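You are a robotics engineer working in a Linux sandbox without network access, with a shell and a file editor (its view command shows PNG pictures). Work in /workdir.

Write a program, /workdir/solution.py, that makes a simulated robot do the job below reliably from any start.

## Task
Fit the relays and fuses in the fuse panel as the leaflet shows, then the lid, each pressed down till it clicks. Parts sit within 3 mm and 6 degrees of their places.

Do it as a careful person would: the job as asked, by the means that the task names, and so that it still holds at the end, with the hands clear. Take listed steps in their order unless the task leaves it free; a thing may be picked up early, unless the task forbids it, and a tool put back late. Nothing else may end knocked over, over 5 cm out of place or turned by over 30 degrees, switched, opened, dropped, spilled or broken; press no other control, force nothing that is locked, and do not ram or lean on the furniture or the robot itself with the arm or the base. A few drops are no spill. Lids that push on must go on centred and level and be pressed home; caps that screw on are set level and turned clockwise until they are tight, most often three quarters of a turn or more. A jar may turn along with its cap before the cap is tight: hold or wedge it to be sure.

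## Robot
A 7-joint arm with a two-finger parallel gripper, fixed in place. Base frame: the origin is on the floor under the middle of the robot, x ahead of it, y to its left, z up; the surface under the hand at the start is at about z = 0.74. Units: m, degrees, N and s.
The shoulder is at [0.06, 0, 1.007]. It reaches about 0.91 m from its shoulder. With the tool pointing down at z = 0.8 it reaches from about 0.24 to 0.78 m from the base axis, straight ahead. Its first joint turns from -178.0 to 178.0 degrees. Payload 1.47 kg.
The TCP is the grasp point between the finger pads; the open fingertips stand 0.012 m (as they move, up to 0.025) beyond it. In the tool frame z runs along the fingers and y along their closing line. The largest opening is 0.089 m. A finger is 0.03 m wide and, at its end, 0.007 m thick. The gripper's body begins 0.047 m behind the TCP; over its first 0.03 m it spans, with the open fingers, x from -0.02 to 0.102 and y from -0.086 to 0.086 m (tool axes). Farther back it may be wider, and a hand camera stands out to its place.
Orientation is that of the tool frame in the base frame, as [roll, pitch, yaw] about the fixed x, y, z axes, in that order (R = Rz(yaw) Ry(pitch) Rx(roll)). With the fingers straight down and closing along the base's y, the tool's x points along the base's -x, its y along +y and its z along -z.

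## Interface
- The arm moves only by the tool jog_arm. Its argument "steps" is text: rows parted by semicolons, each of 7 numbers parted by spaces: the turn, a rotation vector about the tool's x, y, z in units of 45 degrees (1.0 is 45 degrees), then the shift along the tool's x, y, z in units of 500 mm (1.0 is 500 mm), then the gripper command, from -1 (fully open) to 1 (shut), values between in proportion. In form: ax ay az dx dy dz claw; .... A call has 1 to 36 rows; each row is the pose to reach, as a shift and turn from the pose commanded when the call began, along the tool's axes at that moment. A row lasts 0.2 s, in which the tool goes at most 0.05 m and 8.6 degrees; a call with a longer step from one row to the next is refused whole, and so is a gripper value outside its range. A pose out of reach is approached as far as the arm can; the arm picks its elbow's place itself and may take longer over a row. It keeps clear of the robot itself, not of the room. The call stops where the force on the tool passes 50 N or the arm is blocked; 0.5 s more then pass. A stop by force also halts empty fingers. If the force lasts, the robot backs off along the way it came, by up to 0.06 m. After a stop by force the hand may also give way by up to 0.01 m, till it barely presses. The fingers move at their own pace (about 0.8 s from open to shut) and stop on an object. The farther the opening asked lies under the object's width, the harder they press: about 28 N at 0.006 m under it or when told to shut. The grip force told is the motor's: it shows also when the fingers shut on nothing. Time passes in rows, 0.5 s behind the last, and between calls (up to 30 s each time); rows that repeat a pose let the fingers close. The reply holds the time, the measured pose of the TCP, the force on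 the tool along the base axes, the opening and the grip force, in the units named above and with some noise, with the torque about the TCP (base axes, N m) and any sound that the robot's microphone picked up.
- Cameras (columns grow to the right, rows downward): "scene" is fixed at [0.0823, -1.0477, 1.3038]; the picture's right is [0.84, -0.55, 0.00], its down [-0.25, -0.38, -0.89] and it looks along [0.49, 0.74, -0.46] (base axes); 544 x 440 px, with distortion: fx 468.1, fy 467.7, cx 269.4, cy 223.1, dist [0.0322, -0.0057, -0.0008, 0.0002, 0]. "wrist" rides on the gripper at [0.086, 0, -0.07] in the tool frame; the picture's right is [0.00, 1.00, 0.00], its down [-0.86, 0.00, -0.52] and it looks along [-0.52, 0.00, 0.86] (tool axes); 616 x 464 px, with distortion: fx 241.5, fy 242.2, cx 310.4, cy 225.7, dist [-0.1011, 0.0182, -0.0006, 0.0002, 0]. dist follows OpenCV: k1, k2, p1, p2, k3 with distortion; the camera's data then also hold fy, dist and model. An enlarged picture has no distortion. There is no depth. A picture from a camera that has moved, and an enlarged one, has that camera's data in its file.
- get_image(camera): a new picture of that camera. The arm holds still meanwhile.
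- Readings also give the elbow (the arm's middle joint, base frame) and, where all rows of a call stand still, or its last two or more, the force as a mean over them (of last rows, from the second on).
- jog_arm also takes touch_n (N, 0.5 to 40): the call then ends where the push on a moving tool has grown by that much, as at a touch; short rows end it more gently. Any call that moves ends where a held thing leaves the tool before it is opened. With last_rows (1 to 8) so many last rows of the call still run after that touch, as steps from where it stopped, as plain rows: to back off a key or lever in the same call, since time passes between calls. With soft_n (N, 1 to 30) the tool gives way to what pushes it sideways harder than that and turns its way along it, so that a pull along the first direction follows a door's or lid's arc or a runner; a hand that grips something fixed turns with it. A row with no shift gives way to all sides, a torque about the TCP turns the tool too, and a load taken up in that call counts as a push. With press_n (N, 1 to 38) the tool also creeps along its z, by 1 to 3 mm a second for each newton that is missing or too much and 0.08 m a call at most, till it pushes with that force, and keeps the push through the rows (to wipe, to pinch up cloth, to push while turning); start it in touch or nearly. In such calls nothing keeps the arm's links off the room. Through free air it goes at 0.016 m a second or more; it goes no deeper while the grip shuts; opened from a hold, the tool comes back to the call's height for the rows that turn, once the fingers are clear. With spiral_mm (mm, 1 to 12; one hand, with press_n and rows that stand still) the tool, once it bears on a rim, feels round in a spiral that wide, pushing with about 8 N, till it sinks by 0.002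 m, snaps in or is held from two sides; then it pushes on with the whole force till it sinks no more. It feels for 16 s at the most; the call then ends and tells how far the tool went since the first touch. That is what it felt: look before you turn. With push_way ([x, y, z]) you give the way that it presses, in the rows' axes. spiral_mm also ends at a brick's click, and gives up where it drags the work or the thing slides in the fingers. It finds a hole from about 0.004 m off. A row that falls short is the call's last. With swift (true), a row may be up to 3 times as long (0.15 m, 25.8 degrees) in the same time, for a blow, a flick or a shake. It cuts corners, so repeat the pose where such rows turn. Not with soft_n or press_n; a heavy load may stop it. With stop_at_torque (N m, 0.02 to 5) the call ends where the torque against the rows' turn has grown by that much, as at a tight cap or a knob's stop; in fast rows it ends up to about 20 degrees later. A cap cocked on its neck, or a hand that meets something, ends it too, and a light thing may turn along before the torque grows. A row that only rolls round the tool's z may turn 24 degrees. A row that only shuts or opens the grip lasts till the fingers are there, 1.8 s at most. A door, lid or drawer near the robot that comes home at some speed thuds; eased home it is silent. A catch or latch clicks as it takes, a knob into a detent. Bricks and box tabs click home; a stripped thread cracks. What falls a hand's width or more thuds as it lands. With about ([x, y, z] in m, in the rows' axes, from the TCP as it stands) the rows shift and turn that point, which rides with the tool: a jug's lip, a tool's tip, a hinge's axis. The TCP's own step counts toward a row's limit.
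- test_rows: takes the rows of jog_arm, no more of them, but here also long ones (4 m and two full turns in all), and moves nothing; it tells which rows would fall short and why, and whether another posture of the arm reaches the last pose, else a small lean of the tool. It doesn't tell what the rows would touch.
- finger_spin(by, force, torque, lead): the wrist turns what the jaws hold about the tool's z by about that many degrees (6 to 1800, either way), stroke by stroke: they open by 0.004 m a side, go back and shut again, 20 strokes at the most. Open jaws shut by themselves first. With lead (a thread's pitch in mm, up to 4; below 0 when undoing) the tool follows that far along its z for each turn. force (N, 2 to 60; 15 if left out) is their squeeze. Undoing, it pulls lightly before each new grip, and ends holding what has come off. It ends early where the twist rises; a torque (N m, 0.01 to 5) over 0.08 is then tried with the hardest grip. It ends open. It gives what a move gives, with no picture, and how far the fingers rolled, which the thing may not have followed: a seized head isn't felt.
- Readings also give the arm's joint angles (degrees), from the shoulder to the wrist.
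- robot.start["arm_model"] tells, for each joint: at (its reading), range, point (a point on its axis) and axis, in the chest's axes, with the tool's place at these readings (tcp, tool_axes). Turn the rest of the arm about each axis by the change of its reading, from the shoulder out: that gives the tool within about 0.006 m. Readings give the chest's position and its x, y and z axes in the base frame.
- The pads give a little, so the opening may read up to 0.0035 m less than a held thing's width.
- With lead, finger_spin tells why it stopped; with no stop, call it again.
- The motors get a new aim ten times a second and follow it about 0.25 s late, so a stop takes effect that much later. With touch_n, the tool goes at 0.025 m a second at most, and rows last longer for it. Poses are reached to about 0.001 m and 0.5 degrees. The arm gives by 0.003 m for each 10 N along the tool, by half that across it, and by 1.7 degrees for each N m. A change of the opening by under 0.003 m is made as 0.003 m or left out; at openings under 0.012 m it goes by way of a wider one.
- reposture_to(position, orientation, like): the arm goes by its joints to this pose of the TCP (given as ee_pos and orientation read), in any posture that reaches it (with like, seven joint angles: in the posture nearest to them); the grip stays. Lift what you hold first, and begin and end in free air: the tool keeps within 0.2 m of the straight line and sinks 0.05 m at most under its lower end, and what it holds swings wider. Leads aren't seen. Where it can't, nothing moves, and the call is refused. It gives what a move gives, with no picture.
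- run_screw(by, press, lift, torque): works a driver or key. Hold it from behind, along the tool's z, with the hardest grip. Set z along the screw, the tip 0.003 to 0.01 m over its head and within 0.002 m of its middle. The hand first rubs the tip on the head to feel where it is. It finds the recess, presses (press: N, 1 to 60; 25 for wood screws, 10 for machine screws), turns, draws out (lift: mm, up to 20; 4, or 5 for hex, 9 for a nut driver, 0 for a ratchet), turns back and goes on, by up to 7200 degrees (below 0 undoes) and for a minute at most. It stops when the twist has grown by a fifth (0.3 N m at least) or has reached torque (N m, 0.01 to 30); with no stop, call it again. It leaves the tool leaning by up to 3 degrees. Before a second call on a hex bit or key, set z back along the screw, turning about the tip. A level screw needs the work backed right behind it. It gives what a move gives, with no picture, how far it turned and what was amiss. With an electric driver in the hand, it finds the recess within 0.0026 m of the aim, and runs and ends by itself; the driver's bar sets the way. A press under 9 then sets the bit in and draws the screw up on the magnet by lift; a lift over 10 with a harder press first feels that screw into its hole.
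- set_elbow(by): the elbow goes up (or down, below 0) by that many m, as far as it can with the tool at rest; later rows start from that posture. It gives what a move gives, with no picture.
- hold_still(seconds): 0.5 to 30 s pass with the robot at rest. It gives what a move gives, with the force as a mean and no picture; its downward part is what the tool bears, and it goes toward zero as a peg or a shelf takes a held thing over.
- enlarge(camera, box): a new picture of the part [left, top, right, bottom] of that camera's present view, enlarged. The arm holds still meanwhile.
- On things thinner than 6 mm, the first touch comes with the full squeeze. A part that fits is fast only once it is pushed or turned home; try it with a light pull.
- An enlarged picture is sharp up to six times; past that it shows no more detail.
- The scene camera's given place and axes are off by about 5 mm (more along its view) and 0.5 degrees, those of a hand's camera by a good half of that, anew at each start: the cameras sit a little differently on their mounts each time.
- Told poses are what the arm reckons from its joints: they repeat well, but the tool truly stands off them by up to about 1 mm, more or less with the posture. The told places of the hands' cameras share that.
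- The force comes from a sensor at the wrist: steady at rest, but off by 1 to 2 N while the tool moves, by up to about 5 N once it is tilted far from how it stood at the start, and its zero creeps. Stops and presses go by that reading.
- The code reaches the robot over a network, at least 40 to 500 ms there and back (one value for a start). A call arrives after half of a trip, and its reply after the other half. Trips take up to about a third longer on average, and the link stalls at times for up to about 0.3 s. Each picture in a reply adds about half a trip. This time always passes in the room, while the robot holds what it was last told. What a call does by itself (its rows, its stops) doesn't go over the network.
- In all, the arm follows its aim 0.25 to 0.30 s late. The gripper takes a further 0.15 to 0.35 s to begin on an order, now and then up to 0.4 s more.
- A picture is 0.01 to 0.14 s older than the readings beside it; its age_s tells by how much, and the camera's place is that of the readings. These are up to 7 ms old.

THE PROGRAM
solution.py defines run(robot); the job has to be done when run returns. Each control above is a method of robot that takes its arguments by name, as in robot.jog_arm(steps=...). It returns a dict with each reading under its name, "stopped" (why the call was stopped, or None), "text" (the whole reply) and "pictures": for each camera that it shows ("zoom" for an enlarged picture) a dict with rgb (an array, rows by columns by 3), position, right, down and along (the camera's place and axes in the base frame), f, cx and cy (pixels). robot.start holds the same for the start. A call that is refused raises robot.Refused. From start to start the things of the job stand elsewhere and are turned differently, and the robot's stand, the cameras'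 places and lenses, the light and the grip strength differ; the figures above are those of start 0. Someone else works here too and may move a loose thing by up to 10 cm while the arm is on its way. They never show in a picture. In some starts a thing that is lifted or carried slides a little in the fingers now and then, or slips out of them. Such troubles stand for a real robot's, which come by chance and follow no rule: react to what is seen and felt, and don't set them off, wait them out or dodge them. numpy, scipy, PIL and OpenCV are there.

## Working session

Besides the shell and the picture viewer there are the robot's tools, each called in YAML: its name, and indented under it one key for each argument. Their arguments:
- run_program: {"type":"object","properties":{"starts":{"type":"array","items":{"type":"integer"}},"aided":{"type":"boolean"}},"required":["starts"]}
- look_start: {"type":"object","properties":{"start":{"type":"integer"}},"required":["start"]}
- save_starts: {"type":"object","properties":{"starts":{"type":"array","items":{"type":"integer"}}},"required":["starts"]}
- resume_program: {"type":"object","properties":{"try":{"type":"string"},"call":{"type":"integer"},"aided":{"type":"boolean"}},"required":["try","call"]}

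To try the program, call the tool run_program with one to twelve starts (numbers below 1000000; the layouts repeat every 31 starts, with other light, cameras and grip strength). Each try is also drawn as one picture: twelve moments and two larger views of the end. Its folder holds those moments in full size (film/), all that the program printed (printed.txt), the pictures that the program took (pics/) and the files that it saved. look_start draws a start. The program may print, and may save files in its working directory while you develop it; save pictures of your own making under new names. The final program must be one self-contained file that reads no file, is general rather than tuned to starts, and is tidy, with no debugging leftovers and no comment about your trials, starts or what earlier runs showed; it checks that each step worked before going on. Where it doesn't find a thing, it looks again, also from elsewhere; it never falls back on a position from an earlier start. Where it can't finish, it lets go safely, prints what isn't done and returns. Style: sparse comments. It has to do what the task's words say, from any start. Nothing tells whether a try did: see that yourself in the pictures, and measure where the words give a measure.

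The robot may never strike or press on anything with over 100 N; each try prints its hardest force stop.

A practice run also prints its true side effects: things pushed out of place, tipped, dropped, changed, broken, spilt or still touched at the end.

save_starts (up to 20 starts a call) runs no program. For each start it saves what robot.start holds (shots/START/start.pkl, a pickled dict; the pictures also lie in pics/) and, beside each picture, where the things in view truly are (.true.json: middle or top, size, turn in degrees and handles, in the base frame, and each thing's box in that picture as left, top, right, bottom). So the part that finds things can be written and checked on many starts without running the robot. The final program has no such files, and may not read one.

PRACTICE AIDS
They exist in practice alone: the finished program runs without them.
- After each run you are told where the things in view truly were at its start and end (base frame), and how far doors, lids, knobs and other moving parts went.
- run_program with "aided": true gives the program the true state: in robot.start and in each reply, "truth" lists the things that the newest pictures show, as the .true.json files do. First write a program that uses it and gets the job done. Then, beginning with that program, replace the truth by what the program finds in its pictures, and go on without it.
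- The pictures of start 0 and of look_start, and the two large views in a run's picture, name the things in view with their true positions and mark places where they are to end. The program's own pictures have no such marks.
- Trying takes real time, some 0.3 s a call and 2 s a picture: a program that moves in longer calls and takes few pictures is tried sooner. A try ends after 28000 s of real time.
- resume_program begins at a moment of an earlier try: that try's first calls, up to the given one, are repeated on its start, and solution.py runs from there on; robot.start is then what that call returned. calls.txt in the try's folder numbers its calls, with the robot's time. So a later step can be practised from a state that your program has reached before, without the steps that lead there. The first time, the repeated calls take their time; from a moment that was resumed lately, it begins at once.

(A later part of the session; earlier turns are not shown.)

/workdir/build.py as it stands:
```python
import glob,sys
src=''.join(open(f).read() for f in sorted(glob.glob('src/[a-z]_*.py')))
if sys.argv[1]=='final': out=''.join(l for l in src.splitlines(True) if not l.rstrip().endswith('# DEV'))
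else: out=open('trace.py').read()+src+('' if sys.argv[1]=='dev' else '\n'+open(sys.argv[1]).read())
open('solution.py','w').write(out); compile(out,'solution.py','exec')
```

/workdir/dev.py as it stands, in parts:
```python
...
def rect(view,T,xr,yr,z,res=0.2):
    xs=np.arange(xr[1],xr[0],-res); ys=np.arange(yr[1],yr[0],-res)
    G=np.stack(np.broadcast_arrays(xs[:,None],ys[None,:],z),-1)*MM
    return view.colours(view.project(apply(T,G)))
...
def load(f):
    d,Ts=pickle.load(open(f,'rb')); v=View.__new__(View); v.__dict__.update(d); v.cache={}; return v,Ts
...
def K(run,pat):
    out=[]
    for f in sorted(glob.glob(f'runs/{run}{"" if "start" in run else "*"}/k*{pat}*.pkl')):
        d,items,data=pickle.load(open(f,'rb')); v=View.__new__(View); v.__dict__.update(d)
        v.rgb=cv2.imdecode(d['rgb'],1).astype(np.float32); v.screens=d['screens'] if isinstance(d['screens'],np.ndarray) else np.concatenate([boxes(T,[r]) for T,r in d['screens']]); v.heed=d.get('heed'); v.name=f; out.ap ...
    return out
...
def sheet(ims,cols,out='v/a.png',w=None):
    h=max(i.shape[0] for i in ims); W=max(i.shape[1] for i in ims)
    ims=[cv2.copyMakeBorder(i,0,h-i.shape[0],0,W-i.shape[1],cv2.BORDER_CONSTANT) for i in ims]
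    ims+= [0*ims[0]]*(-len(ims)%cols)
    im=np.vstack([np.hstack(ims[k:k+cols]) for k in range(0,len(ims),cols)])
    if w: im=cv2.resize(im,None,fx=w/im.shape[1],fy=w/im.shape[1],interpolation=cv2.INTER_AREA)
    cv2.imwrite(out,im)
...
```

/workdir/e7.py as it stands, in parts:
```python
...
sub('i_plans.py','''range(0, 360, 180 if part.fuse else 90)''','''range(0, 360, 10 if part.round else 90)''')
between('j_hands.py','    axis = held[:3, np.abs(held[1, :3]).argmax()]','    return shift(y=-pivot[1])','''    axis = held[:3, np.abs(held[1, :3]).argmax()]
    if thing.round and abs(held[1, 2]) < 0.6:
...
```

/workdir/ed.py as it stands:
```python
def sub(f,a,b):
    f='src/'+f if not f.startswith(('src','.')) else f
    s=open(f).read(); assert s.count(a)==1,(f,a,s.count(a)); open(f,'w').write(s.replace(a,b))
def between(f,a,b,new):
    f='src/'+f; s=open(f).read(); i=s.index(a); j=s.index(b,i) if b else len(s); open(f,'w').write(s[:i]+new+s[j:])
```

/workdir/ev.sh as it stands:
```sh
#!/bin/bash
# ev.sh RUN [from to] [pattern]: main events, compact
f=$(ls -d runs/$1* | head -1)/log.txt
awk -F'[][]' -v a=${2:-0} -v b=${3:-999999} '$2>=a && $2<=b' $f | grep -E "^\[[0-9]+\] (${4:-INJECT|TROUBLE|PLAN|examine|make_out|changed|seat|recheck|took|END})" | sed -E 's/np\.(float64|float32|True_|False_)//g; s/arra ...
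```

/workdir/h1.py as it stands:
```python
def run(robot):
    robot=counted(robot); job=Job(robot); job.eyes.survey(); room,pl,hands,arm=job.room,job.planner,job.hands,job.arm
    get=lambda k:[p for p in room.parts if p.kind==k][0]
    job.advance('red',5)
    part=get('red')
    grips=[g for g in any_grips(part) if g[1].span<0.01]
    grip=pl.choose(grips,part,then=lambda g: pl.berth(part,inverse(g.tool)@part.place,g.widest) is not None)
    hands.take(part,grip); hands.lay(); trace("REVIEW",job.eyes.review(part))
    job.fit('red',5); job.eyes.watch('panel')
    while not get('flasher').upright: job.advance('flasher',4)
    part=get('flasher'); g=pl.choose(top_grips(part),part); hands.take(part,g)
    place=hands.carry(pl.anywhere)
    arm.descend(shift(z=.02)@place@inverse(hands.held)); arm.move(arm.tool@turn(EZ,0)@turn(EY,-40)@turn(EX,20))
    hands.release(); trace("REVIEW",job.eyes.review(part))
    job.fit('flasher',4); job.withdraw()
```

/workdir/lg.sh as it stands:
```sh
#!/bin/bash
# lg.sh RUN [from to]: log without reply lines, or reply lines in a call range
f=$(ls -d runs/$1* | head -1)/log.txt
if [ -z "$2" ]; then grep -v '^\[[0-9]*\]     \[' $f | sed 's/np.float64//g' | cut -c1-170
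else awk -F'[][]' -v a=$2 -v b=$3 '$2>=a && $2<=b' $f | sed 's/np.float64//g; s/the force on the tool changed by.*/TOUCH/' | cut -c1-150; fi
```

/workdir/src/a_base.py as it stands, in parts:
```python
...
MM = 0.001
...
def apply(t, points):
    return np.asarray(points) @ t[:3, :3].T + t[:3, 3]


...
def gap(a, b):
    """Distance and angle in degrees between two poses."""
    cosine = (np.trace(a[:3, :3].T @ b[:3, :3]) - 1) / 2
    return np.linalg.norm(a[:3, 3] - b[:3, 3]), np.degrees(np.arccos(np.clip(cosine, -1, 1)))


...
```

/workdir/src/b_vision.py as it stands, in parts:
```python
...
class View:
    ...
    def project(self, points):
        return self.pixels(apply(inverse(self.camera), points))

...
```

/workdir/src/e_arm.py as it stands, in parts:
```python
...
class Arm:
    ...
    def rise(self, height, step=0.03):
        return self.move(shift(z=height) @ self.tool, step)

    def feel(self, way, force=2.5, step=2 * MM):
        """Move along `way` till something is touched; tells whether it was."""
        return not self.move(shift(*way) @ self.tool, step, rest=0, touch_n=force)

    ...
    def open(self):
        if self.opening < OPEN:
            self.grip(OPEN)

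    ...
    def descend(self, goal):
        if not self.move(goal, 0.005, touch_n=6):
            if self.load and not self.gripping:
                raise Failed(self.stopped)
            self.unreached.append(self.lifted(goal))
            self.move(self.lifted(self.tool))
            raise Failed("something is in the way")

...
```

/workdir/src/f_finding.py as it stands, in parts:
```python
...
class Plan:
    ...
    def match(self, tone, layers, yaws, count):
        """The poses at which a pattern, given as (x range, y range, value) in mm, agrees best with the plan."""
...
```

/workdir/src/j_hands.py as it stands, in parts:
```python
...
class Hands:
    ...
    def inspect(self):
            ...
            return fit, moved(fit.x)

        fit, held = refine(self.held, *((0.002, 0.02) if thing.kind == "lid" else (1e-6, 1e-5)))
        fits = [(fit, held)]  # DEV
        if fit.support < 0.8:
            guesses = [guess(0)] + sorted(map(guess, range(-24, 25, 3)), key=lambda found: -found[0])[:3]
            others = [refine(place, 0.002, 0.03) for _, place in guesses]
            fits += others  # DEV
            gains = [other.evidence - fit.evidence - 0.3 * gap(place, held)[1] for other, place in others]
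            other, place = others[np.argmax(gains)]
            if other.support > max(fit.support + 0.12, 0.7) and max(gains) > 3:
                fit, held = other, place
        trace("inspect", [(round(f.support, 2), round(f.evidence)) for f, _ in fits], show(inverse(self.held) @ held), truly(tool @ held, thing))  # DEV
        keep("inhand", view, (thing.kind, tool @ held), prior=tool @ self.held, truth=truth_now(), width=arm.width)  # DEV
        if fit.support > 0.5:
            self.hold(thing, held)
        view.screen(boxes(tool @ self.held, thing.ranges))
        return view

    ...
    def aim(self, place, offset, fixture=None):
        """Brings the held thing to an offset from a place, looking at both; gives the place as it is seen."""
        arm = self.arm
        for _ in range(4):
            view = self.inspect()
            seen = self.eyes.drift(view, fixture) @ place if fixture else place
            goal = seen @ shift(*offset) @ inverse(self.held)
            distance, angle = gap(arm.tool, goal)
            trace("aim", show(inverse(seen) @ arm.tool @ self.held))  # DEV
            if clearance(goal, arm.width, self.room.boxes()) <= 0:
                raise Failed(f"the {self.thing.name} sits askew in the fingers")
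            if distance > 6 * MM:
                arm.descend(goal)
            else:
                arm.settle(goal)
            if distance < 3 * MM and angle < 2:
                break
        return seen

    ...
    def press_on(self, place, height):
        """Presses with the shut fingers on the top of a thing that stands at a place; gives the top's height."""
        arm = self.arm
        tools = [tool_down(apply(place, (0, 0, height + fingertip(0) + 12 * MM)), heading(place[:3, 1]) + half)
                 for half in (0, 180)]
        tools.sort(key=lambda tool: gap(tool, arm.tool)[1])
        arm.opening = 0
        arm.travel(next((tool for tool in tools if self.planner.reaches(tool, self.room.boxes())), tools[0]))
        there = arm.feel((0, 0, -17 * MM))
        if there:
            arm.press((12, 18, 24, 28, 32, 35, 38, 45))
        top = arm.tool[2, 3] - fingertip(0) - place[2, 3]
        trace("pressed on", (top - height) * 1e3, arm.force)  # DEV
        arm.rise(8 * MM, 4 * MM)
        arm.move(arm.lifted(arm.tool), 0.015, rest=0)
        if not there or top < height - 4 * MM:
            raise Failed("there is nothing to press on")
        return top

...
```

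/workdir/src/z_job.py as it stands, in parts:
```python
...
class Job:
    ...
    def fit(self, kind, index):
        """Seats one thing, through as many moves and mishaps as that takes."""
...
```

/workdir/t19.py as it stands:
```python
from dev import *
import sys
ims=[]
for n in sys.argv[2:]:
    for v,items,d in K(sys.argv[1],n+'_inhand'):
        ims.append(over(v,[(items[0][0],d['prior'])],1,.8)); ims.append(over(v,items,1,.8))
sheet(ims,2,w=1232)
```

run_program:
  starts: [0]
  aided: true

```text
start 0: the program crashed; ended at 281 s after 109 calls; force stops 0; side effects: none; picture: runs/027_start0/film.png
truly, at the start (base frame, m): blue sixty amp fuse middle [0.715, -0.103, 0.744], turned -80.0 degrees; yellow twenty amp fuse middle [0.501, -0.2, 0.744], turned -100.0 degrees; orange forty amp fuse middle [0.739, 0.018, 0.744], turned -123.0 degrees; green thirty amp fuse middle [0.7, 0.084, 0.744], turned -114.0 degrees; yellow twenty amp fuse middle [0.469, 0.1, 0.744], turned 17.0 degrees; red fifty amp fuse middle [0.734, 0.307, 0.744], turned 115.0 degrees; green thirty amp fuse middle [0.391, 0.213, 0.744], turned -75.0 degrees; yellow twenty amp fuse middle [0.422, -0.079, 0.744], turned -36.0 degrees; orange forty amp fuse middle [0.73, -0.039, 0.744], turned -11.0 degrees; black relay middle [0.441, -0.176, 0.754], turned -94.0 degrees; white relay middle [0.424, -0.305, 0.754], turned -81.0 degrees; black relay middle [0.412, -0.567, 0.754], turned -133.0 degrees; purple relay middle [0.366, -0.405, 0.754], turned -31.0 degrees; flasher relay middle [0.564, -0.617, 0.754], turned -115.0 degrees; panel lid middle [0.708, -0.523, 0.777], turned -114.0 degrees
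truly, at the end (base frame, m): blue sixty amp fuse middle [0.715, -0.103, 0.744], turned -80.0 degrees; yellow twenty amp fuse middle [0.501, -0.2, 0.744], turned -100.0 degrees; orange forty amp fuse middle [0.739, 0.018, 0.744], turned -123.0 degrees; green thirty amp fuse middle [0.7, 0.084, 0.744], turned -114.0 degrees; yellow twenty amp fuse middle [0.469, 0.1, 0.744], turned 17.0 degrees; red fifty amp fuse middle [0.454, 0.27, 0.744], turned -108.0 degrees; green thirty amp fuse middle [0.391, 0.213, 0.744], turned -75.0 degrees; yellow twenty amp fuse middle [0.422, -0.079, 0.744], turned -36.0 degrees; orange forty amp fuse middle [0.73, -0.039, 0.744], turned -11.0 degrees; black relay middle [0.441, -0.176, 0.754], turned -94.0 degrees; white relay middle [0.424, -0.305, 0.754], turned -81.0 degrees; black relay middle [0.412, -0.567, 0.754], turned -133.0 degrees; purple relay middle [0.366, -0.405, 0.754], turned -31.0 degrees; flasher relay middle [0.564, -0.617, 0.754], turned -115.0 degrees; panel lid middle [0.708, -0.523, 0.777], turned -114.0 degrees
Traceback (most recent call last):
  File "solution.py", line 2369, in run
    hands.take(part,grip); hands.lay(); trace("REVIEW",job.eyes.review(part))
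    ~~~~~~~~~~^^^^^^^^^^^
  File "solution.py", line 2005, in take
    arm.opening = grip.opening
                  ^^^^^^^^^^^^
AttributeError: 'NoneType' object has no attribute 'opening'
```

```bash
cd /workdir && sed -i "s/    job.advance('red',5)/    while not get('red').upright: job.advance('red',5)/" h1.py && python3 build.py h1.py
```

```text
(no output)
```

run_program:
  starts: [0]
  aided: true

```text
start 0: the program ran to its end; ended at 643 s after 290 calls; force stops 0; side effects: none; picture: runs/028_start0/film.png
truly, at the start (base frame, m): blue sixty amp fuse middle [0.715, -0.103, 0.744], turned -80.0 degrees; yellow twenty amp fuse middle [0.501, -0.2, 0.744], turned -100.0 degrees; orange forty amp fuse middle [0.739, 0.018, 0.744], turned -123.0 degrees; green thirty amp fuse middle [0.7, 0.084, 0.744], turned -114.0 degrees; yellow twenty amp fuse middle [0.469, 0.1, 0.744], turned 17.0 degrees; red fifty amp fuse middle [0.734, 0.307, 0.744], turned 115.0 degrees; green thirty amp fuse middle [0.391, 0.213, 0.744], turned -75.0 degrees; yellow twenty amp fuse middle [0.422, -0.079, 0.744], turned -36.0 degrees; orange forty amp fuse middle [0.73, -0.039, 0.744], turned -11.0 degrees; black relay middle [0.441, -0.176, 0.754], turned -94.0 degrees; white relay middle [0.424, -0.305, 0.754], turned -81.0 degrees; black relay middle [0.412, -0.567, 0.754], turned -133.0 degrees; purple relay middle [0.366, -0.405, 0.754], turned -31.0 degrees; flasher relay middle [0.564, -0.617, 0.754], turned -115.0 degrees; panel lid middle [0.708, -0.523, 0.777], turned -114.0 degrees
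truly, at the end (base frame, m): blue sixty amp fuse middle [0.715, -0.103, 0.744], turned -80.0 degrees; yellow twenty amp fuse middle [0.501, -0.2, 0.744], turned -100.0 degrees; orange forty amp fuse middle [0.739, 0.018, 0.744], turned -123.0 degrees; green thirty amp fuse middle [0.7, 0.084, 0.744], turned -114.0 degrees; yellow twenty amp fuse middle [0.469, 0.1, 0.744], turned 17.0 degrees; red fifty amp fuse middle [0.581, -0.122, 0.779], turned 90.0 degrees; green thirty amp fuse middle [0.391, 0.213, 0.744], turned -75.0 degrees; yellow twenty amp fuse middle [0.422, -0.079, 0.744], turned -36.0 degrees; orange forty amp fuse middle [0.73, -0.039, 0.744], turned -11.0 degrees; black relay middle [0.441, -0.176, 0.754], turned -94.0 degrees; white relay middle [0.424, -0.305, 0.754], turned -81.0 degrees; black relay middle [0.412, -0.567, 0.754], turned -133.0 degrees; purple relay middle [0.366, -0.405, 0.754], turned -31.0 degrees; flasher relay middle [0.632, -0.182, 0.785], turned 90.0 degrees; panel lid middle [0.708, -0.523, 0.777], turned -114.0 degrees; leaflet middle [0.911, -0.076, 0.873], turned -83.0 degrees
```

```bash
cd /workdir; W=170 ./ev.sh 028 95 9999 'REVIEW|TROUBLE|PLAN|examine|make_out|seat|took|inspect|touch|spiral' | head -60
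```

```text
[106] examine [456 275 745] [452 266 745 18 117 117 ] [(62, 'red', (0.93), 0), (61, 'red', (0.93), 0), (61, 'red', (0.93), 0)] [0.94 0.77 0.83 0.96] TRUE red fi [ 0.4 2.4
[106] PLAN red stand [452 266 745 18 117 117 ]
[113] took red fuse 28 27 [-0.28 0.2 -0.29 -0.11 -0.07 -0.26]
[117] inspect [((0.9), 30)] [ 0.07 0.2 -0.09 0. -0.03 -0.02] TRUE red fi [-0. 1. -0.5] tilt 0 vs 0
[119] inspect [((0.93), 32)] [ 0.04 0.06 -0.03 0. -0.01 0.01] TRUE red fi [ 0.2 2.1 -0.6] tilt 0 vs 0
[121] touch [-0.07 -0.34 12 0.14 0.12 0.04]
[122] spiral [-1.58 0.83 3.18 -0.46 -0.08 0.1 ] [-0.32 -0.49 3.02]
[130] took red fuse 8.8 28 [-0.24 -0.49 0. 0.1 -0.29 -0.09]
[142] examine [456 273 763] [456 257 754 -70 -68 -70] [(45, 'red', (0.92), 0), (45, 'red', (0.91), 0), (2, 'red', (0.42), -1)] [0.62 0.74 0.86 0.96] TRUE red fi [ 1.3 2.1
[142] REVIEW True
[142] PLAN red stand [456 257 754 -70 -68 -70]
[149] took red fuse 8.8 27 [ 0.07 0.14 -0.81 -0.08 0.1 0. ]
[156] inspect [((0.99), 8)] [ 1.25 -0.04 -0.49 -0.01 -0. -0.02] TRUE red fi [-0.5 2.6 -0.9] tilt 0 vs 0
[158] inspect [((0.98), 8)] [ 0.02 -0.05 -0.01 -0.01 -0. -0.02] TRUE red fi [-1.3 2.6 -0.8] tilt 0 vs 0
[160] touch [ 0.19 -0.14 2.27 -0.07 -0.09 -0.2 ]
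[162] PLAN red seat [551 167 756 0. 0. 179]
[170] took red fuse 28 27 [-0.28 -0.25 -0.32 0.42 -0.21 0.38]
[174] inspect [((0.85), 34)] [ 0.02 -0.01 0.01 0. -0.06 -0.04] TRUE red fi [ 1.9 0.6 -1.2] tilt 0 vs 0
[176] inspect [((0.73), 25), ((0.78), 29), ((0.78), 29), ((0.79), 19), ((0.77), 28)] [ 0. -0. 0. -0. -0.05 -0.06] TRUE red fi [ 1.9 0.8 -1. ] tilt 0 vs 0
[179] touch [-0.84 0.45 11 -0.19 -0.11 -0.1 ]
[180] spiral [-1.4 -0.43 2.38 0.01 -0.51 0.41] [-1.23 0.44 7.21]
[184] seat red fuse True -0.31
[191] PLAN flasher lay [ 564 -609 754 88 -19 -19]
[199] took flasher relay 43 27 [ 0.03 0.25 -0.89 0.36 0.23 -0.25]
[213] examine [474 -0.49 760] [470 -12 753 37 104 103] [(55, 'flasher', (0.78), 0), (35, 'flasher', (0.68), 0), (9, 'black', (0.49), -1)] [7.25 0.02 1.17 3.97] TRUE flash
[213] PLAN flasher stand [470 -12 753 37 104 103]
[221] took flasher relay 27 27 [-0.18 -0.21 0.16 -0.45 0.03 -0.02]
[226] inspect [((0.88), 32)] [-0.16 0.73 -0.3 0. -0.06 -0.45] TRUE flashe [0.4 2.3 0.6] tilt 2 vs 0
[228] inspect [((0.87), 31)] [-0.07 -0.04 0.02 0. -0.06 -0.14] TRUE flashe [0.2 2. 0.8] tilt 3 vs 0
[238] took flasher relay 26 26 [-0.54 -0.53 0.79 0.05 0.27 0.32]
[248] examine [463 4.65 775 ] [460 11 754 75 58 59] [(47, 'flasher', (0.76), 0), (17, 'black', (0.58), -1), (9, 'flasher', (0.46), 0)] [229 0.04 1.62 4.52] TRUE flashe [ 
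[248] REVIEW True
[248] PLAN flasher stand [460 11 754 75 58 59]
[255] took flasher relay 27 27 [-1.22 -0.29 -0.63 0.06 -0.17 0.1 ]
[259] inspect [((0.79), 28), ((0.91), 37), ((0.91), 37), ((0.94), 36), ((0.92), 35)] [ 0.09 0.94 -0.39 0. 0.04 0.12] TRUE flashe [0.3 1.9 0.6] tilt 2 vs 0
[261] inspect [((0.8), 29), ((0.82), 31), ((0.82), 31), ((0.84), 32), ((0.87), 33)] [ 0.05 -0.17 0.07 0. 0.04 -0.19] TRUE flashe [0.7 2.8 0.7] tilt 2 vs 0
[265] PLAN flasher seat [493 -50 751 0. 0. 34]
[273] took flasher relay 26 26 [ 0.38 0.11 0.26 -0.14 0.15 0.19]
[277] inspect [((0.84), 28)] [ 0.03 -0.42 -0.34 -0. -0.01 0.14] TRUE flashe [ 1.2 0.4 -0. ] tilt 0 vs 0
[279] inspect [((0.81), 26)] [ 0.08 0.02 0.02 -0. -0.02 0.03] TRUE flashe [1.2 0. 0.2] tilt 0 vs 0
[281] touch [ 0.58 0.32 7.5 0.05 -0.13 0.09]
[282] spiral [ 1.71 0.76 3.3 -0.25 -0.02 -0.41] [-0.53 1.37 7.06]
[289] seat flasher relay True -3.1
```

```bash
cd /workdir && cat > e8.py <<'E'
from ed import *
sub('j_hands.py','arm.feel((0, 0, -17 * MM))','arm.feel((0, 0, -19 * MM))')
sub('j_hands.py','if not there or top < height - 4 * MM:','if not there:')
E
python3 e8.py && python3 build.py dev && cat > ok.py <<'E'
# ok.py RUN : summary per start of a run
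import sys,glob,re
for d in sorted(glob.glob(f'runs/{sys.argv[1]}*')):
    try: L=open(d+'/log.txt').read().splitlines()
    except Exception: print(d,'no log'); continue
    seats=[l.split()[-2][0]+l.split()[-1][:4] for l in L if re.match(r'\[\d+\] seat ',l)]
    print(d,len(seats),'seats',' '.join(seats)); print('   ',[l[:70] for l in L if 'TROUBLE' in l or 'END' in l])
    print('   ',[' '.join(l.split()[:4]) for l in L if re.match(r'\[\d+\] PLAN \w+ (lay|move|drag)',l)])
E
```

```text
(no output)
```

run_program:
  starts: [6,17,18,2]
  aided: true

```text
start 6: the program ran to its end; ended at 2192 s after 942 calls; force stops 1, the hardest at 50 N; side effects: none; picture: runs/029_start6/film.png
truly, at the start (base frame, m): blue sixty amp fuse middle [0.428, 0.167, 0.744], turned 96.0 degrees; yellow twenty amp fuse middle [0.7, 0.333, 0.744], turned -34.0 degrees; orange forty amp fuse middle [0.51, 0.328, 0.744], turned -83.0 degrees; green thirty amp fuse middle [0.468, 0.074, 0.744], turned -111.0 degrees; yellow twenty amp fuse middle [0.76, -0.028, 0.744], turned -165.0 degrees; red fifty amp fuse middle [0.505, 0.184, 0.744], turned -97.0 degrees; green thirty amp fuse middle [0.756, 0.136, 0.744], turned -50.0 degrees; yellow twenty amp fuse middle [0.585, 0.497, 0.744], turned -120.0 degrees; orange forty amp fuse middle [0.363, 0.222, 0.744], turned -164.0 degrees; black relay middle [0.448, -0.273, 0.754], turned -23.0 degrees; white relay middle [0.459, -0.042, 0.754], turned -80.0 degrees; black relay middle [0.504, -0.452, 0.754], turned -170.0 degrees; purple relay middle [0.39, -0.354, 0.754], turned -15.0 degrees; flasher relay middle [0.599, -0.134, 0.754], turned 127.0 degrees; panel lid middle [0.671, -0.313, 0.777], turned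 109.0 degrees
truly, at the end (base frame, m): blue sixty amp fuse middle [0.581, 0.138, 0.779], turned 90.0 degrees; yellow twenty amp fuse middle [0.582, 0.116, 0.78], turned -90.0 degrees; orange forty amp fuse middle [0.582, -0.038, 0.779], turned -90.0 degrees; green thirty amp fuse middle [0.581, 0.006, 0.779], turned -90.0 degrees; yellow twenty amp fuse middle [0.581, -0.016, 0.779], turned 90.0 degrees; red fifty amp fuse middle [0.582, 0.028, 0.779], turned -90.0 degrees; green thirty amp fuse middle [0.581, 0.072, 0.779], turned -90.0 degrees; yellow twenty amp fuse middle [0.58, 0.05, 0.779], turned -90.0 degrees; orange forty amp fuse middle [0.581, 0.094, 0.779], turned -90.0 degrees; black relay middle [0.632, 0.05, 0.782], turned 90.0 degrees; white relay middle [0.632, 0.091, 0.782], turned -90.0 degrees; black relay middle [0.632, 0.132, 0.782], turned -90.0 degrees; purple relay middle [0.632, 0.009, 0.782], turned -90.0 degrees; flasher relay middle [0.632, -0.032, 0.785], turned -90.0 degrees; panel lid middle [0.605, 0.05, 0.797], turned 90.0 degrees; leaflet middle [0.933, 0.11, 0.873], turned -91.0 degrees
trouble: yellow something is in the way

start 17: the program ran to its end; ended at 2312 s after 1072 calls; force stops 0; side effects: none; picture: runs/029_start17/film.png
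truly, at the start (base frame, m): blue sixty amp fuse middle [0.502, 0.027, 0.744], turned 69.0 degrees; yellow twenty amp fuse middle [0.558, 0.088, 0.744], turned -151.0 degrees; orange forty amp fuse middle [0.479, 0.1, 0.744], turned -4.0 degrees; green thirty amp fuse middle [0.632, 0.377, 0.744], turned -90.0 degrees; yellow twenty amp fuse middle [0.402, 0.035, 0.744], turned -165.0 degrees; red fifty amp fuse middle [0.779, 0.197, 0.744], turned -140.0 degrees; green thirty amp fuse middle [0.761, -0.074, 0.744], turned 87.0 degrees; yellow twenty amp fuse middle [0.717, 0.001, 0.744], turned -51.0 degrees; orange forty amp fuse middle [0.469, 0.287, 0.744], turned 152.0 degrees; black relay middle [0.478, -0.202, 0.754], turned -86.0 degrees; white relay middle [0.432, -0.022, 0.754], turned 169.0 degrees; black relay middle [0.47, -0.082, 0.754], turned 34.0 degrees; purple relay middle [0.42, -0.259, 0.754], turned 134.0 degrees; flasher relay middle [0.404, -0.09, 0.754], turned -172.0 degrees; panel lid middle [0.664, -0.364, 0.777], turned 107.0 degrees
truly, at the end (base frame, m): blue sixty amp fuse middle [0.581, 0.038, 0.78], turned 90.0 degrees; yellow twenty amp fuse middle [0.58, -0.116, 0.779], turned -90.0 degrees; orange forty amp fuse middle [0.581, -0.006, 0.779], turned -90.0 degrees; green thirty amp fuse middle [0.581, -0.094, 0.779], turned -90.0 degrees; yellow twenty amp fuse middle [0.581, 0.016, 0.779], turned -90.0 degrees; red fifty amp fuse middle [0.581, -0.072, 0.779], turned -90.0 degrees; green thirty amp fuse middle [0.582, -0.028, 0.779], turned -90.0 degrees; yellow twenty amp fuse middle [0.58, -0.05, 0.779], turned -90.0 degrees; orange forty amp fuse middle [0.581, -0.138, 0.779], turned -90.0 degrees; black relay middle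 [0.632, 0.032, 0.782], turned 90.0 degrees; white relay middle [0.632, -0.009, 0.782], turned -90.0 degrees; black relay middle [0.632, -0.05, 0.782], turned 90.0 degrees; purple relay middle [0.632, -0.091, 0.782], turned -90.0 degrees; flasher relay middle [0.632, -0.132, 0.785], turned -90.0 degrees; panel lid middle [0.605, -0.05, 0.797], turned 90.0 degrees; leaflet middle [0.912, -0.083, 0.873], turned -84.0 degrees
trouble: flasher the flasher relay has slipped out
trouble: green the green fuse has slipped out

start 18: the program ran to its end; ended at 2907 s after 1118 calls; force stops 0; side effects: none; picture: runs/029_start18/film.png
truly, at the start (base frame, m): blue sixty amp fuse middle [0.623, 0.145, 0.747], turned 50.0 degrees; yellow twenty amp fuse middle [0.491, 0.048, 0.744], turned 118.0 degrees; orange forty amp fuse middle [0.425, 0.127, 0.744], turned 18.0 degrees; green thirty amp fuse middle [0.446, 0.284, 0.744], turned 157.0 degrees; yellow twenty amp fuse middle [0.392, 0.0, 0.744], turned -21.0 degrees; red fifty amp fuse middle [0.632, 0.437, 0.744], turned 147.0 degrees; green thirty amp fuse middle [0.693, 0.239, 0.744], turned -165.0 degrees; yellow twenty amp fuse middle [0.707, 0.374, 0.744], turned -39.0 degrees; orange forty amp fuse middle [0.694, 0.183, 0.744], turned -145.0 degrees; black relay middle [0.344, -0.42, 0.754], turned 98.0 degrees; white relay middle [0.407, -0.31, 0.754], turned 92.0 degrees; black relay middle [0.485, -0.568, 0.754], turned -21.0 degrees; purple relay middle [0.309, -0.158, 0.754], turned -37.0 degrees; flasher relay middle [0.474, -0.365, 0.754], turned -60.0 degrees; panel lid middle [0.646, -0.358, 0.777], turned -80.0 degrees
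truly, at the end (base frame, m): blue sixty amp fuse middle [0.581, 0.088, 0.779], turned 90.0 degrees; yellow twenty amp fuse middle [0.581, 0.0, 0.779], turned -90.0 degrees; orange forty amp fuse middle [0.581, 0.044, 0.779], turned -90.0 degrees; green thirty amp fuse middle [0.581, 0.022, 0.779], turned -90.0 degrees; yellow twenty amp fuse middle [0.581, -0.066, 0.779], turned -90.0 degrees; red fifty amp fuse middle [0.581, -0.022, 0.779], turned -90.0 degrees; green thirty amp fuse middle [0.581, -0.044, 0.78], turned -90.0 degrees; yellow twenty amp fuse middle [0.581, 0.066, 0.779], turned -90.0 degrees; orange forty amp fuse middle [0.581, -0.088, 0.779], turned -90.0 degrees; black relay middle [0.632, 0.082, 0.782], turned 90.0 degrees; white relay middle [0.632, 0.041, 0.782], turned -90.0 degrees; black relay middle [0.632, 0.0, 0.782], turned 90.0 degrees; purple relay middle [0.632, -0.041, 0.782], turned -90.0 degrees; flasher relay middle [0.633, -0.082, 0.785], turned 90.0 degrees; panel lid middle [0.605, 0.0, 0.797], turned -90.0 degrees; leaflet middle [0.905, 0.157, 0.873], turned -89.0 degrees
trouble: flasher the flasher relay has slipped out

start 2: the program ran to its end; ended at 2575 s after 1201 calls; force stops 0; side effects: none; picture: runs/029_start2/film.png
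truly, at the start (base frame, m): blue sixty amp fuse middle [0.509, -0.042, 0.744], turned -112.0 degrees; yellow twenty amp fuse middle [0.459, -0.096, 0.744], turned 11.0 degrees; orange forty amp fuse middle [0.772, 0.245, 0.744], turned 41.0 degrees; green thirty amp fuse middle [0.778, -0.032, 0.744], turned 117.0 degrees; yellow twenty amp fuse middle [0.416, 0.082, 0.744], turned 136.0 degrees; red fifty amp fuse middle [0.534, 0.323, 0.744], turned 32.0 degrees; green thirty amp fuse middle [0.421, 0.182, 0.744], turned 102.0 degrees; yellow twenty amp fuse middle [0.735, 0.07, 0.744], turned -24.0 degrees; orange forty amp fuse middle [0.472, 0.237, 0.744], turned 104.0 degrees; black relay middle [0.533, -0.166, 0.754], turned -178.0 degrees; white relay middle [0.452, -0.387, 0.754], turned -39.0 degrees; black relay middle [0.803, -0.105, 0.754], turned 28.0 degrees; purple relay middle [0.496, -0.221, 0.754], turned -49.0 degrees; flasher relay middle [0.755, -0.221, 0.754], turned -80.0 degrees; panel lid middle [0.729, -0.572, 0.777], turned -138.0 degrees
truly, at the end (base frame, m): blue sixty amp fuse middle [0.631, -0.012, 0.779], turned -90.0 degrees; yellow twenty amp fuse middle [0.631, -0.166, 0.779], turned -90.0 degrees; orange forty amp fuse middle [0.631, -0.056, 0.779], turned -90.0 degrees; green thirty amp fuse middle [0.631, -0.144, 0.779], turned -90.0 degrees; yellow twenty amp fuse middle [0.631, -0.1, 0.779], turned 90.0 degrees; red fifty amp fuse middle [0.631, -0.122, 0.779], turned -90.0 degrees; green thirty amp fuse middle [0.631, -0.078, 0.779], turned -90.0 degrees; yellow twenty amp fuse middle [0.631, -0.034, 0.779], turned -90.0 degrees; orange forty amp fuse middle [0.631, -0.188, 0.779], turned -90.0 degrees; black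 relay middle [0.682, -0.018, 0.782], turned -90.0 degrees; white relay middle [0.682, -0.059, 0.782], turned -90.0 degrees; black relay middle [0.682, -0.1, 0.782], turned -90.0 degrees; purple relay middle [0.682, -0.141, 0.782], turned -90.0 degrees; flasher relay middle [0.682, -0.182, 0.785], turned -90.0 degrees; panel lid middle [0.655, -0.1, 0.797], turned -90.0 degrees; leaflet middle [0.954, -0.106, 0.873], turned -88.0 degrees
trouble: yellow the yellow fuse has slipped out
trouble: yellow the yellow fuse was not gripped
trouble: red the red fuse has slipped out
trouble: red the red fuse was not gripped
```

```bash
cd /workdir; python3 ok.py 029
```

```text
runs/029_start17 15 seats T-2.2 T-0.8 T-2.1 T-2.0 T-2.3 T-0.3 T-0.3 T-0.0 T-2.1 T-0.0 T-0.4 T-1.1 T-0.3 T0.53 T-1.6
    ['[211] TROUBLE the flasher relay has slipped out', '[655] TROUBLE the green fuse has slipped out', '[1072] END []']
    ['[497] PLAN yellow lay', '[568] PLAN yellow drag', '[579] PLAN yellow lay', '[769] PLAN green lay', '[938] PLAN red lay']
runs/029_start18 15 seats T-0.6 T-1.2 T-1.8 T-1.0 T-1.5 T-0.6 T-2.0 T0.17 T-1.1 T0.61 T-3.6 T-0.5 T-1.4 T-1.7 T-0.8
    ['[285] TROUBLE the flasher relay has slipped out', '[1118] END []']
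    ['[200] PLAN black lay', '[274] PLAN flasher lay', '[393] PLAN purple lay', '[636] PLAN yellow lay', '[754] PLAN green lay', '[817] PLAN orange lay', '[882] PLAN orange lay', '[947] PLAN red lay', '[1023] PLAN blue lay']
runs/029_start2 15 seats T-1.3 T-0.3 T-1.1 T-1.6 T-1.6 T-1.9 T-0.4 T-0.4 T-0.4 T-0.0 T-0.7 T-1.5 T1.48 T-1.2 T-1.1
    ['[409] TROUBLE the yellow fuse has slipped out', '[563] TROUBLE the yellow fuse was not gripped', '[1000] TROUBLE the red fuse has slipped out', '[1060] TROUBLE the red fuse was not gripped', '[1201] END []']
    ['[139] PLAN black lay', '[206] PLAN flasher lay', '[607] PLAN yellow lay', '[669] PLAN yellow lay', '[783] PLAN green lay', '[951] PLAN red lay', '[1053] PLAN red lay', '[1063] PLAN red lay']
runs/029_start6 15 seats T-1.5 T-1.6 T-1.4 T-0.9 T-0.1 T0.09 T-0.5 T-0.5 T-1.1 T-1.1 T-1.5 T-0.7 T-0.7 T-0.6 T-1.0
    ['[483] TROUBLE something is in the way', '[942] END []']
    ['[429] PLAN yellow lay', '[554] PLAN yellow lay', '[766] PLAN orange drag']
```

```bash
cd /workdir && grep -n 'passed its limit\|blocked' runs/029_start6/log.txt | cut -c1-160; ./lg.sh 029_start6 474 490 | cut -c1-170 | head -40
```

```text
199:[149]     [630.9 133.5 825.2] F [-1.4  1.  26.7] w 0 heard: snap stopped in row 7: the force on the tool passed its limit at 
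[474]     [549.7 357.2 789.8] F [-0.1  1.7  0.4] w 0.0408
[475]     [549.7 357.3 790. ] F [-0.2  1.7  0.5] w 0.0288
[475] took yellow fuse 28.8 26.7 [ 0.24  0.39 -0.5  -0.24  0.14  0.07]
[476]     [550.4 357.  808.8] F [-0.1  1.7  0.5] w 0.0288
[476] heights [32. 32. 62. 74. 74. 74.]
[477]     [549.8 356.8 817.4] F [-0.5  2.   0.4] w 0.0288
[478]     [581.2  50.  860.5] F [-0.3  1.3  0.4] w 0.0288
[478] travel 11 drift 24.3 [ 28.1  18.9 -24.3 113.    9.6  50.2  88.4]
[479] inspect [((0.35), -4), ((0.66), 20), ((0.74), 30), ((0.71), 27), ((0.66), 13)] [-0.08  5.44  1.56 20.54  0.01 -0.01] TRUE yellow [ 0.1  2.5 -5. 
[479] drift [ 0.03  0.44  0.    0.    0.   -0.05] 0.992 205
[479] aim [-0.84  5.87 53.31 20.7  -0.03  0.3 ]
[480]     [580.9  44.4 823.1] F [-0.5  1.7  0.6] w 0.0288
[481] inspect [((0.42), 2), ((0.35), -4), ((0.73), 21), ((0.73), 22), ((0.73), 22)] [  0.05  -5.54  -2.3  -21.39   0.01   0.04] TRUE yellow [ 0.4 -0.1
[481] drift [ 0.16  0.2   0.    0.    0.   -0.05] 0.937 199
[481] aim [ -0.68  -6.21  13.89 -21.7    0.5    0.05]
[482]     [580.4  54.8 826.5] F [-0.2  3.3  0.2] w 0.0288 stopped in row 5: TOUCH
[483]     [580.2  54.5 881. ] F [-0.5  1.8  0.5] w 0.0288
[483] TROUBLE something is in the way
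[483] heights [59.15 74.   74.   74.   59.   50.   32.   32.   32.   32.  ]
[484]     [580.6  54.4 848.1] F [-0.3  1.4  0.5] w 0.0288
[485]     [432.9 275.3 821.3] F [-0.3  1.6  0.7] w 0.0288
[485] travel 20 drift 9.34 [ 41.5  11.7  -5.1 128.9   1.7  39.6  35.1]
[486]     [433.  273.9 808.7] F [-0.3  1.6  0.5] w 0.0288
[487]     [433.3 274.1 789.7] F [-0.6  1.4  0.9] w 0.0288 stopped in row 12: TOUCH
[488]     [433.3 274.1 789.7] F [-0.2  1.7  0.6] w 0.0369
[489]     [433.1 274.5 857.5] F [-0.1  1.6  0.3] w 0.0369
[490]     [433.3 274.6 857.8] F [-0.3  1.7  0.3] w 0.0888
```

View /workdir/runs/029_start6/film.png

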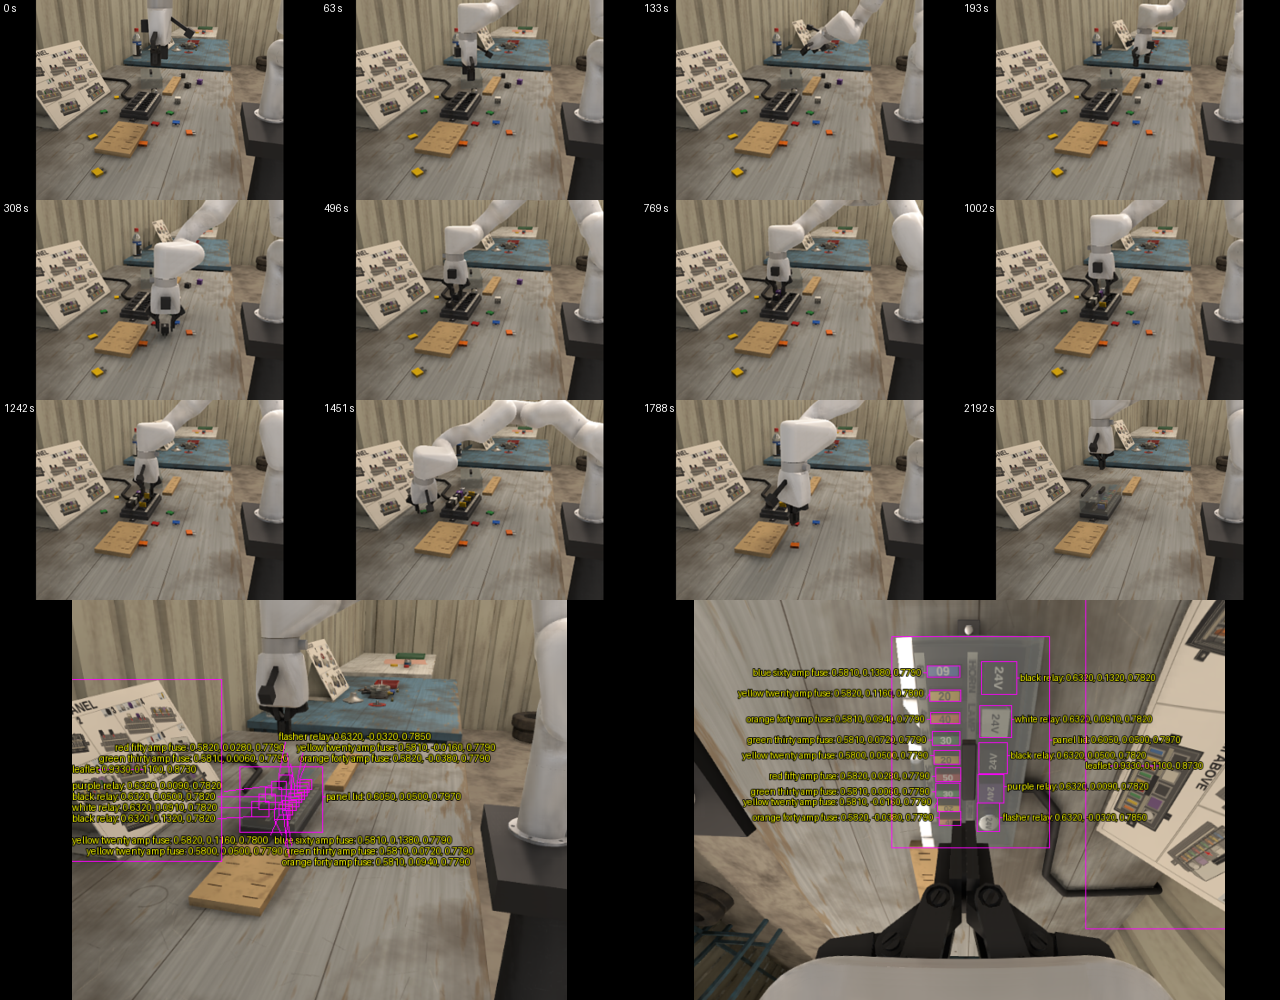

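```bash
cd /workdir && grep -E '^\[(479|481)\] inspect' runs/029_start6/log.txt | sed 's/.*\] TRUE/TRUE/'; python3 t19.py 029_start6 0479 0481
```

```text
TRUE yellow [ 0.1  2.5 -5. ] tilt 0 vs 21
TRUE yellow [ 0.4 -0.1 -0.9] tilt 21 vs 22
```

View /workdir/v/a.png

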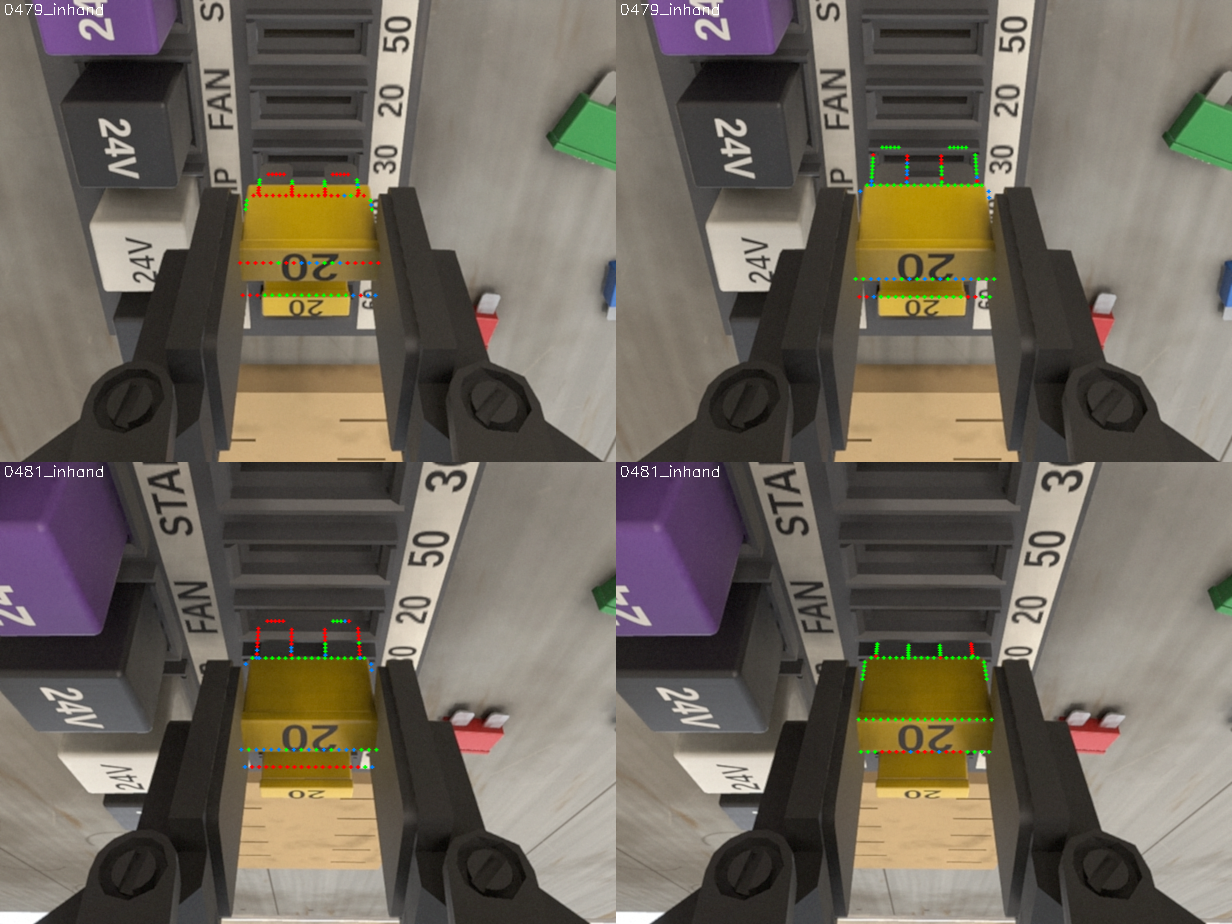

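```bash
cd /workdir && cat > e9.py <<'E'
from ed import *
sub('j_hands.py','0.3 * gap(place, held)[1]','0.7 * gap(place, held)[1]')
sub('j_hands.py','max(fit.support + 0.12, 0.7)','max(fit.support + 0.12, 0.6)')
sub('j_hands.py','''            if distance > 6 * MM:
                arm.descend(goal)''','''            if distance > 6 * MM:
                if arm.tool[2, 3] < goal[2, 3] + 6 * MM:
                    arm.rise(12 * MM)
                arm.descend(goal)''')
E
python3 e9.py
```

```text
(no output)
```

```bash
cd /workdir && cat > t23.py <<'E'
from dev import *
ims=[]
for run in ('029_start6','029_start17','029_start18','029_start2','022_start3','026_start7'):
    fs=sorted(glob.glob(f'runs/{run}/s*.pkl'))
    if not fs: continue
    T=pickle.load(open(fs[0],'rb'))['room']['things']['leaflet']; M=pickle.load(open(fs[0],'rb'))['mount']
    vs=[v for v,_,_ in K(run,'over')][:5]
    v=min(vs,key=lambda v:np.linalg.norm(v.project(apply(T,(.15,0,0)))-(308,150))); v.mount=M
    ims.append(cv2.cvtColor(np.clip(rect(v,T,(0,297),(-210,210),0,.75),0,255).astype(np.uint8),cv2.COLOR_RGB2BGR))
sheet(ims,3)
E
python3 t23.py
```

```text
(no output)
```

View /workdir/v/a.png

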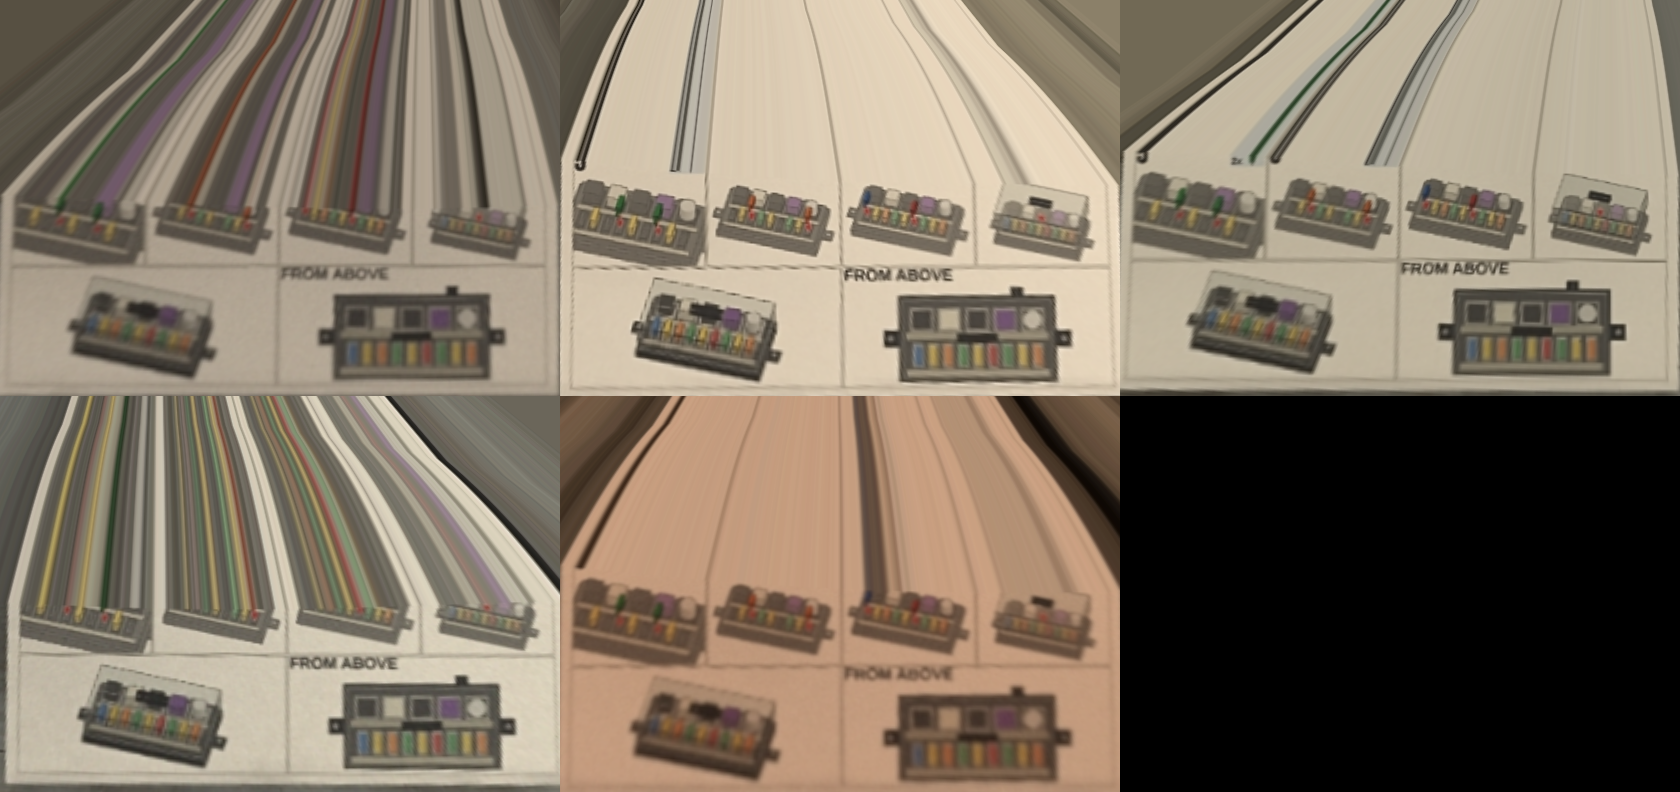

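```bash
cd /workdir && python3 build.py dev && cp -r src old/src_030
```

```text
(no output)
```

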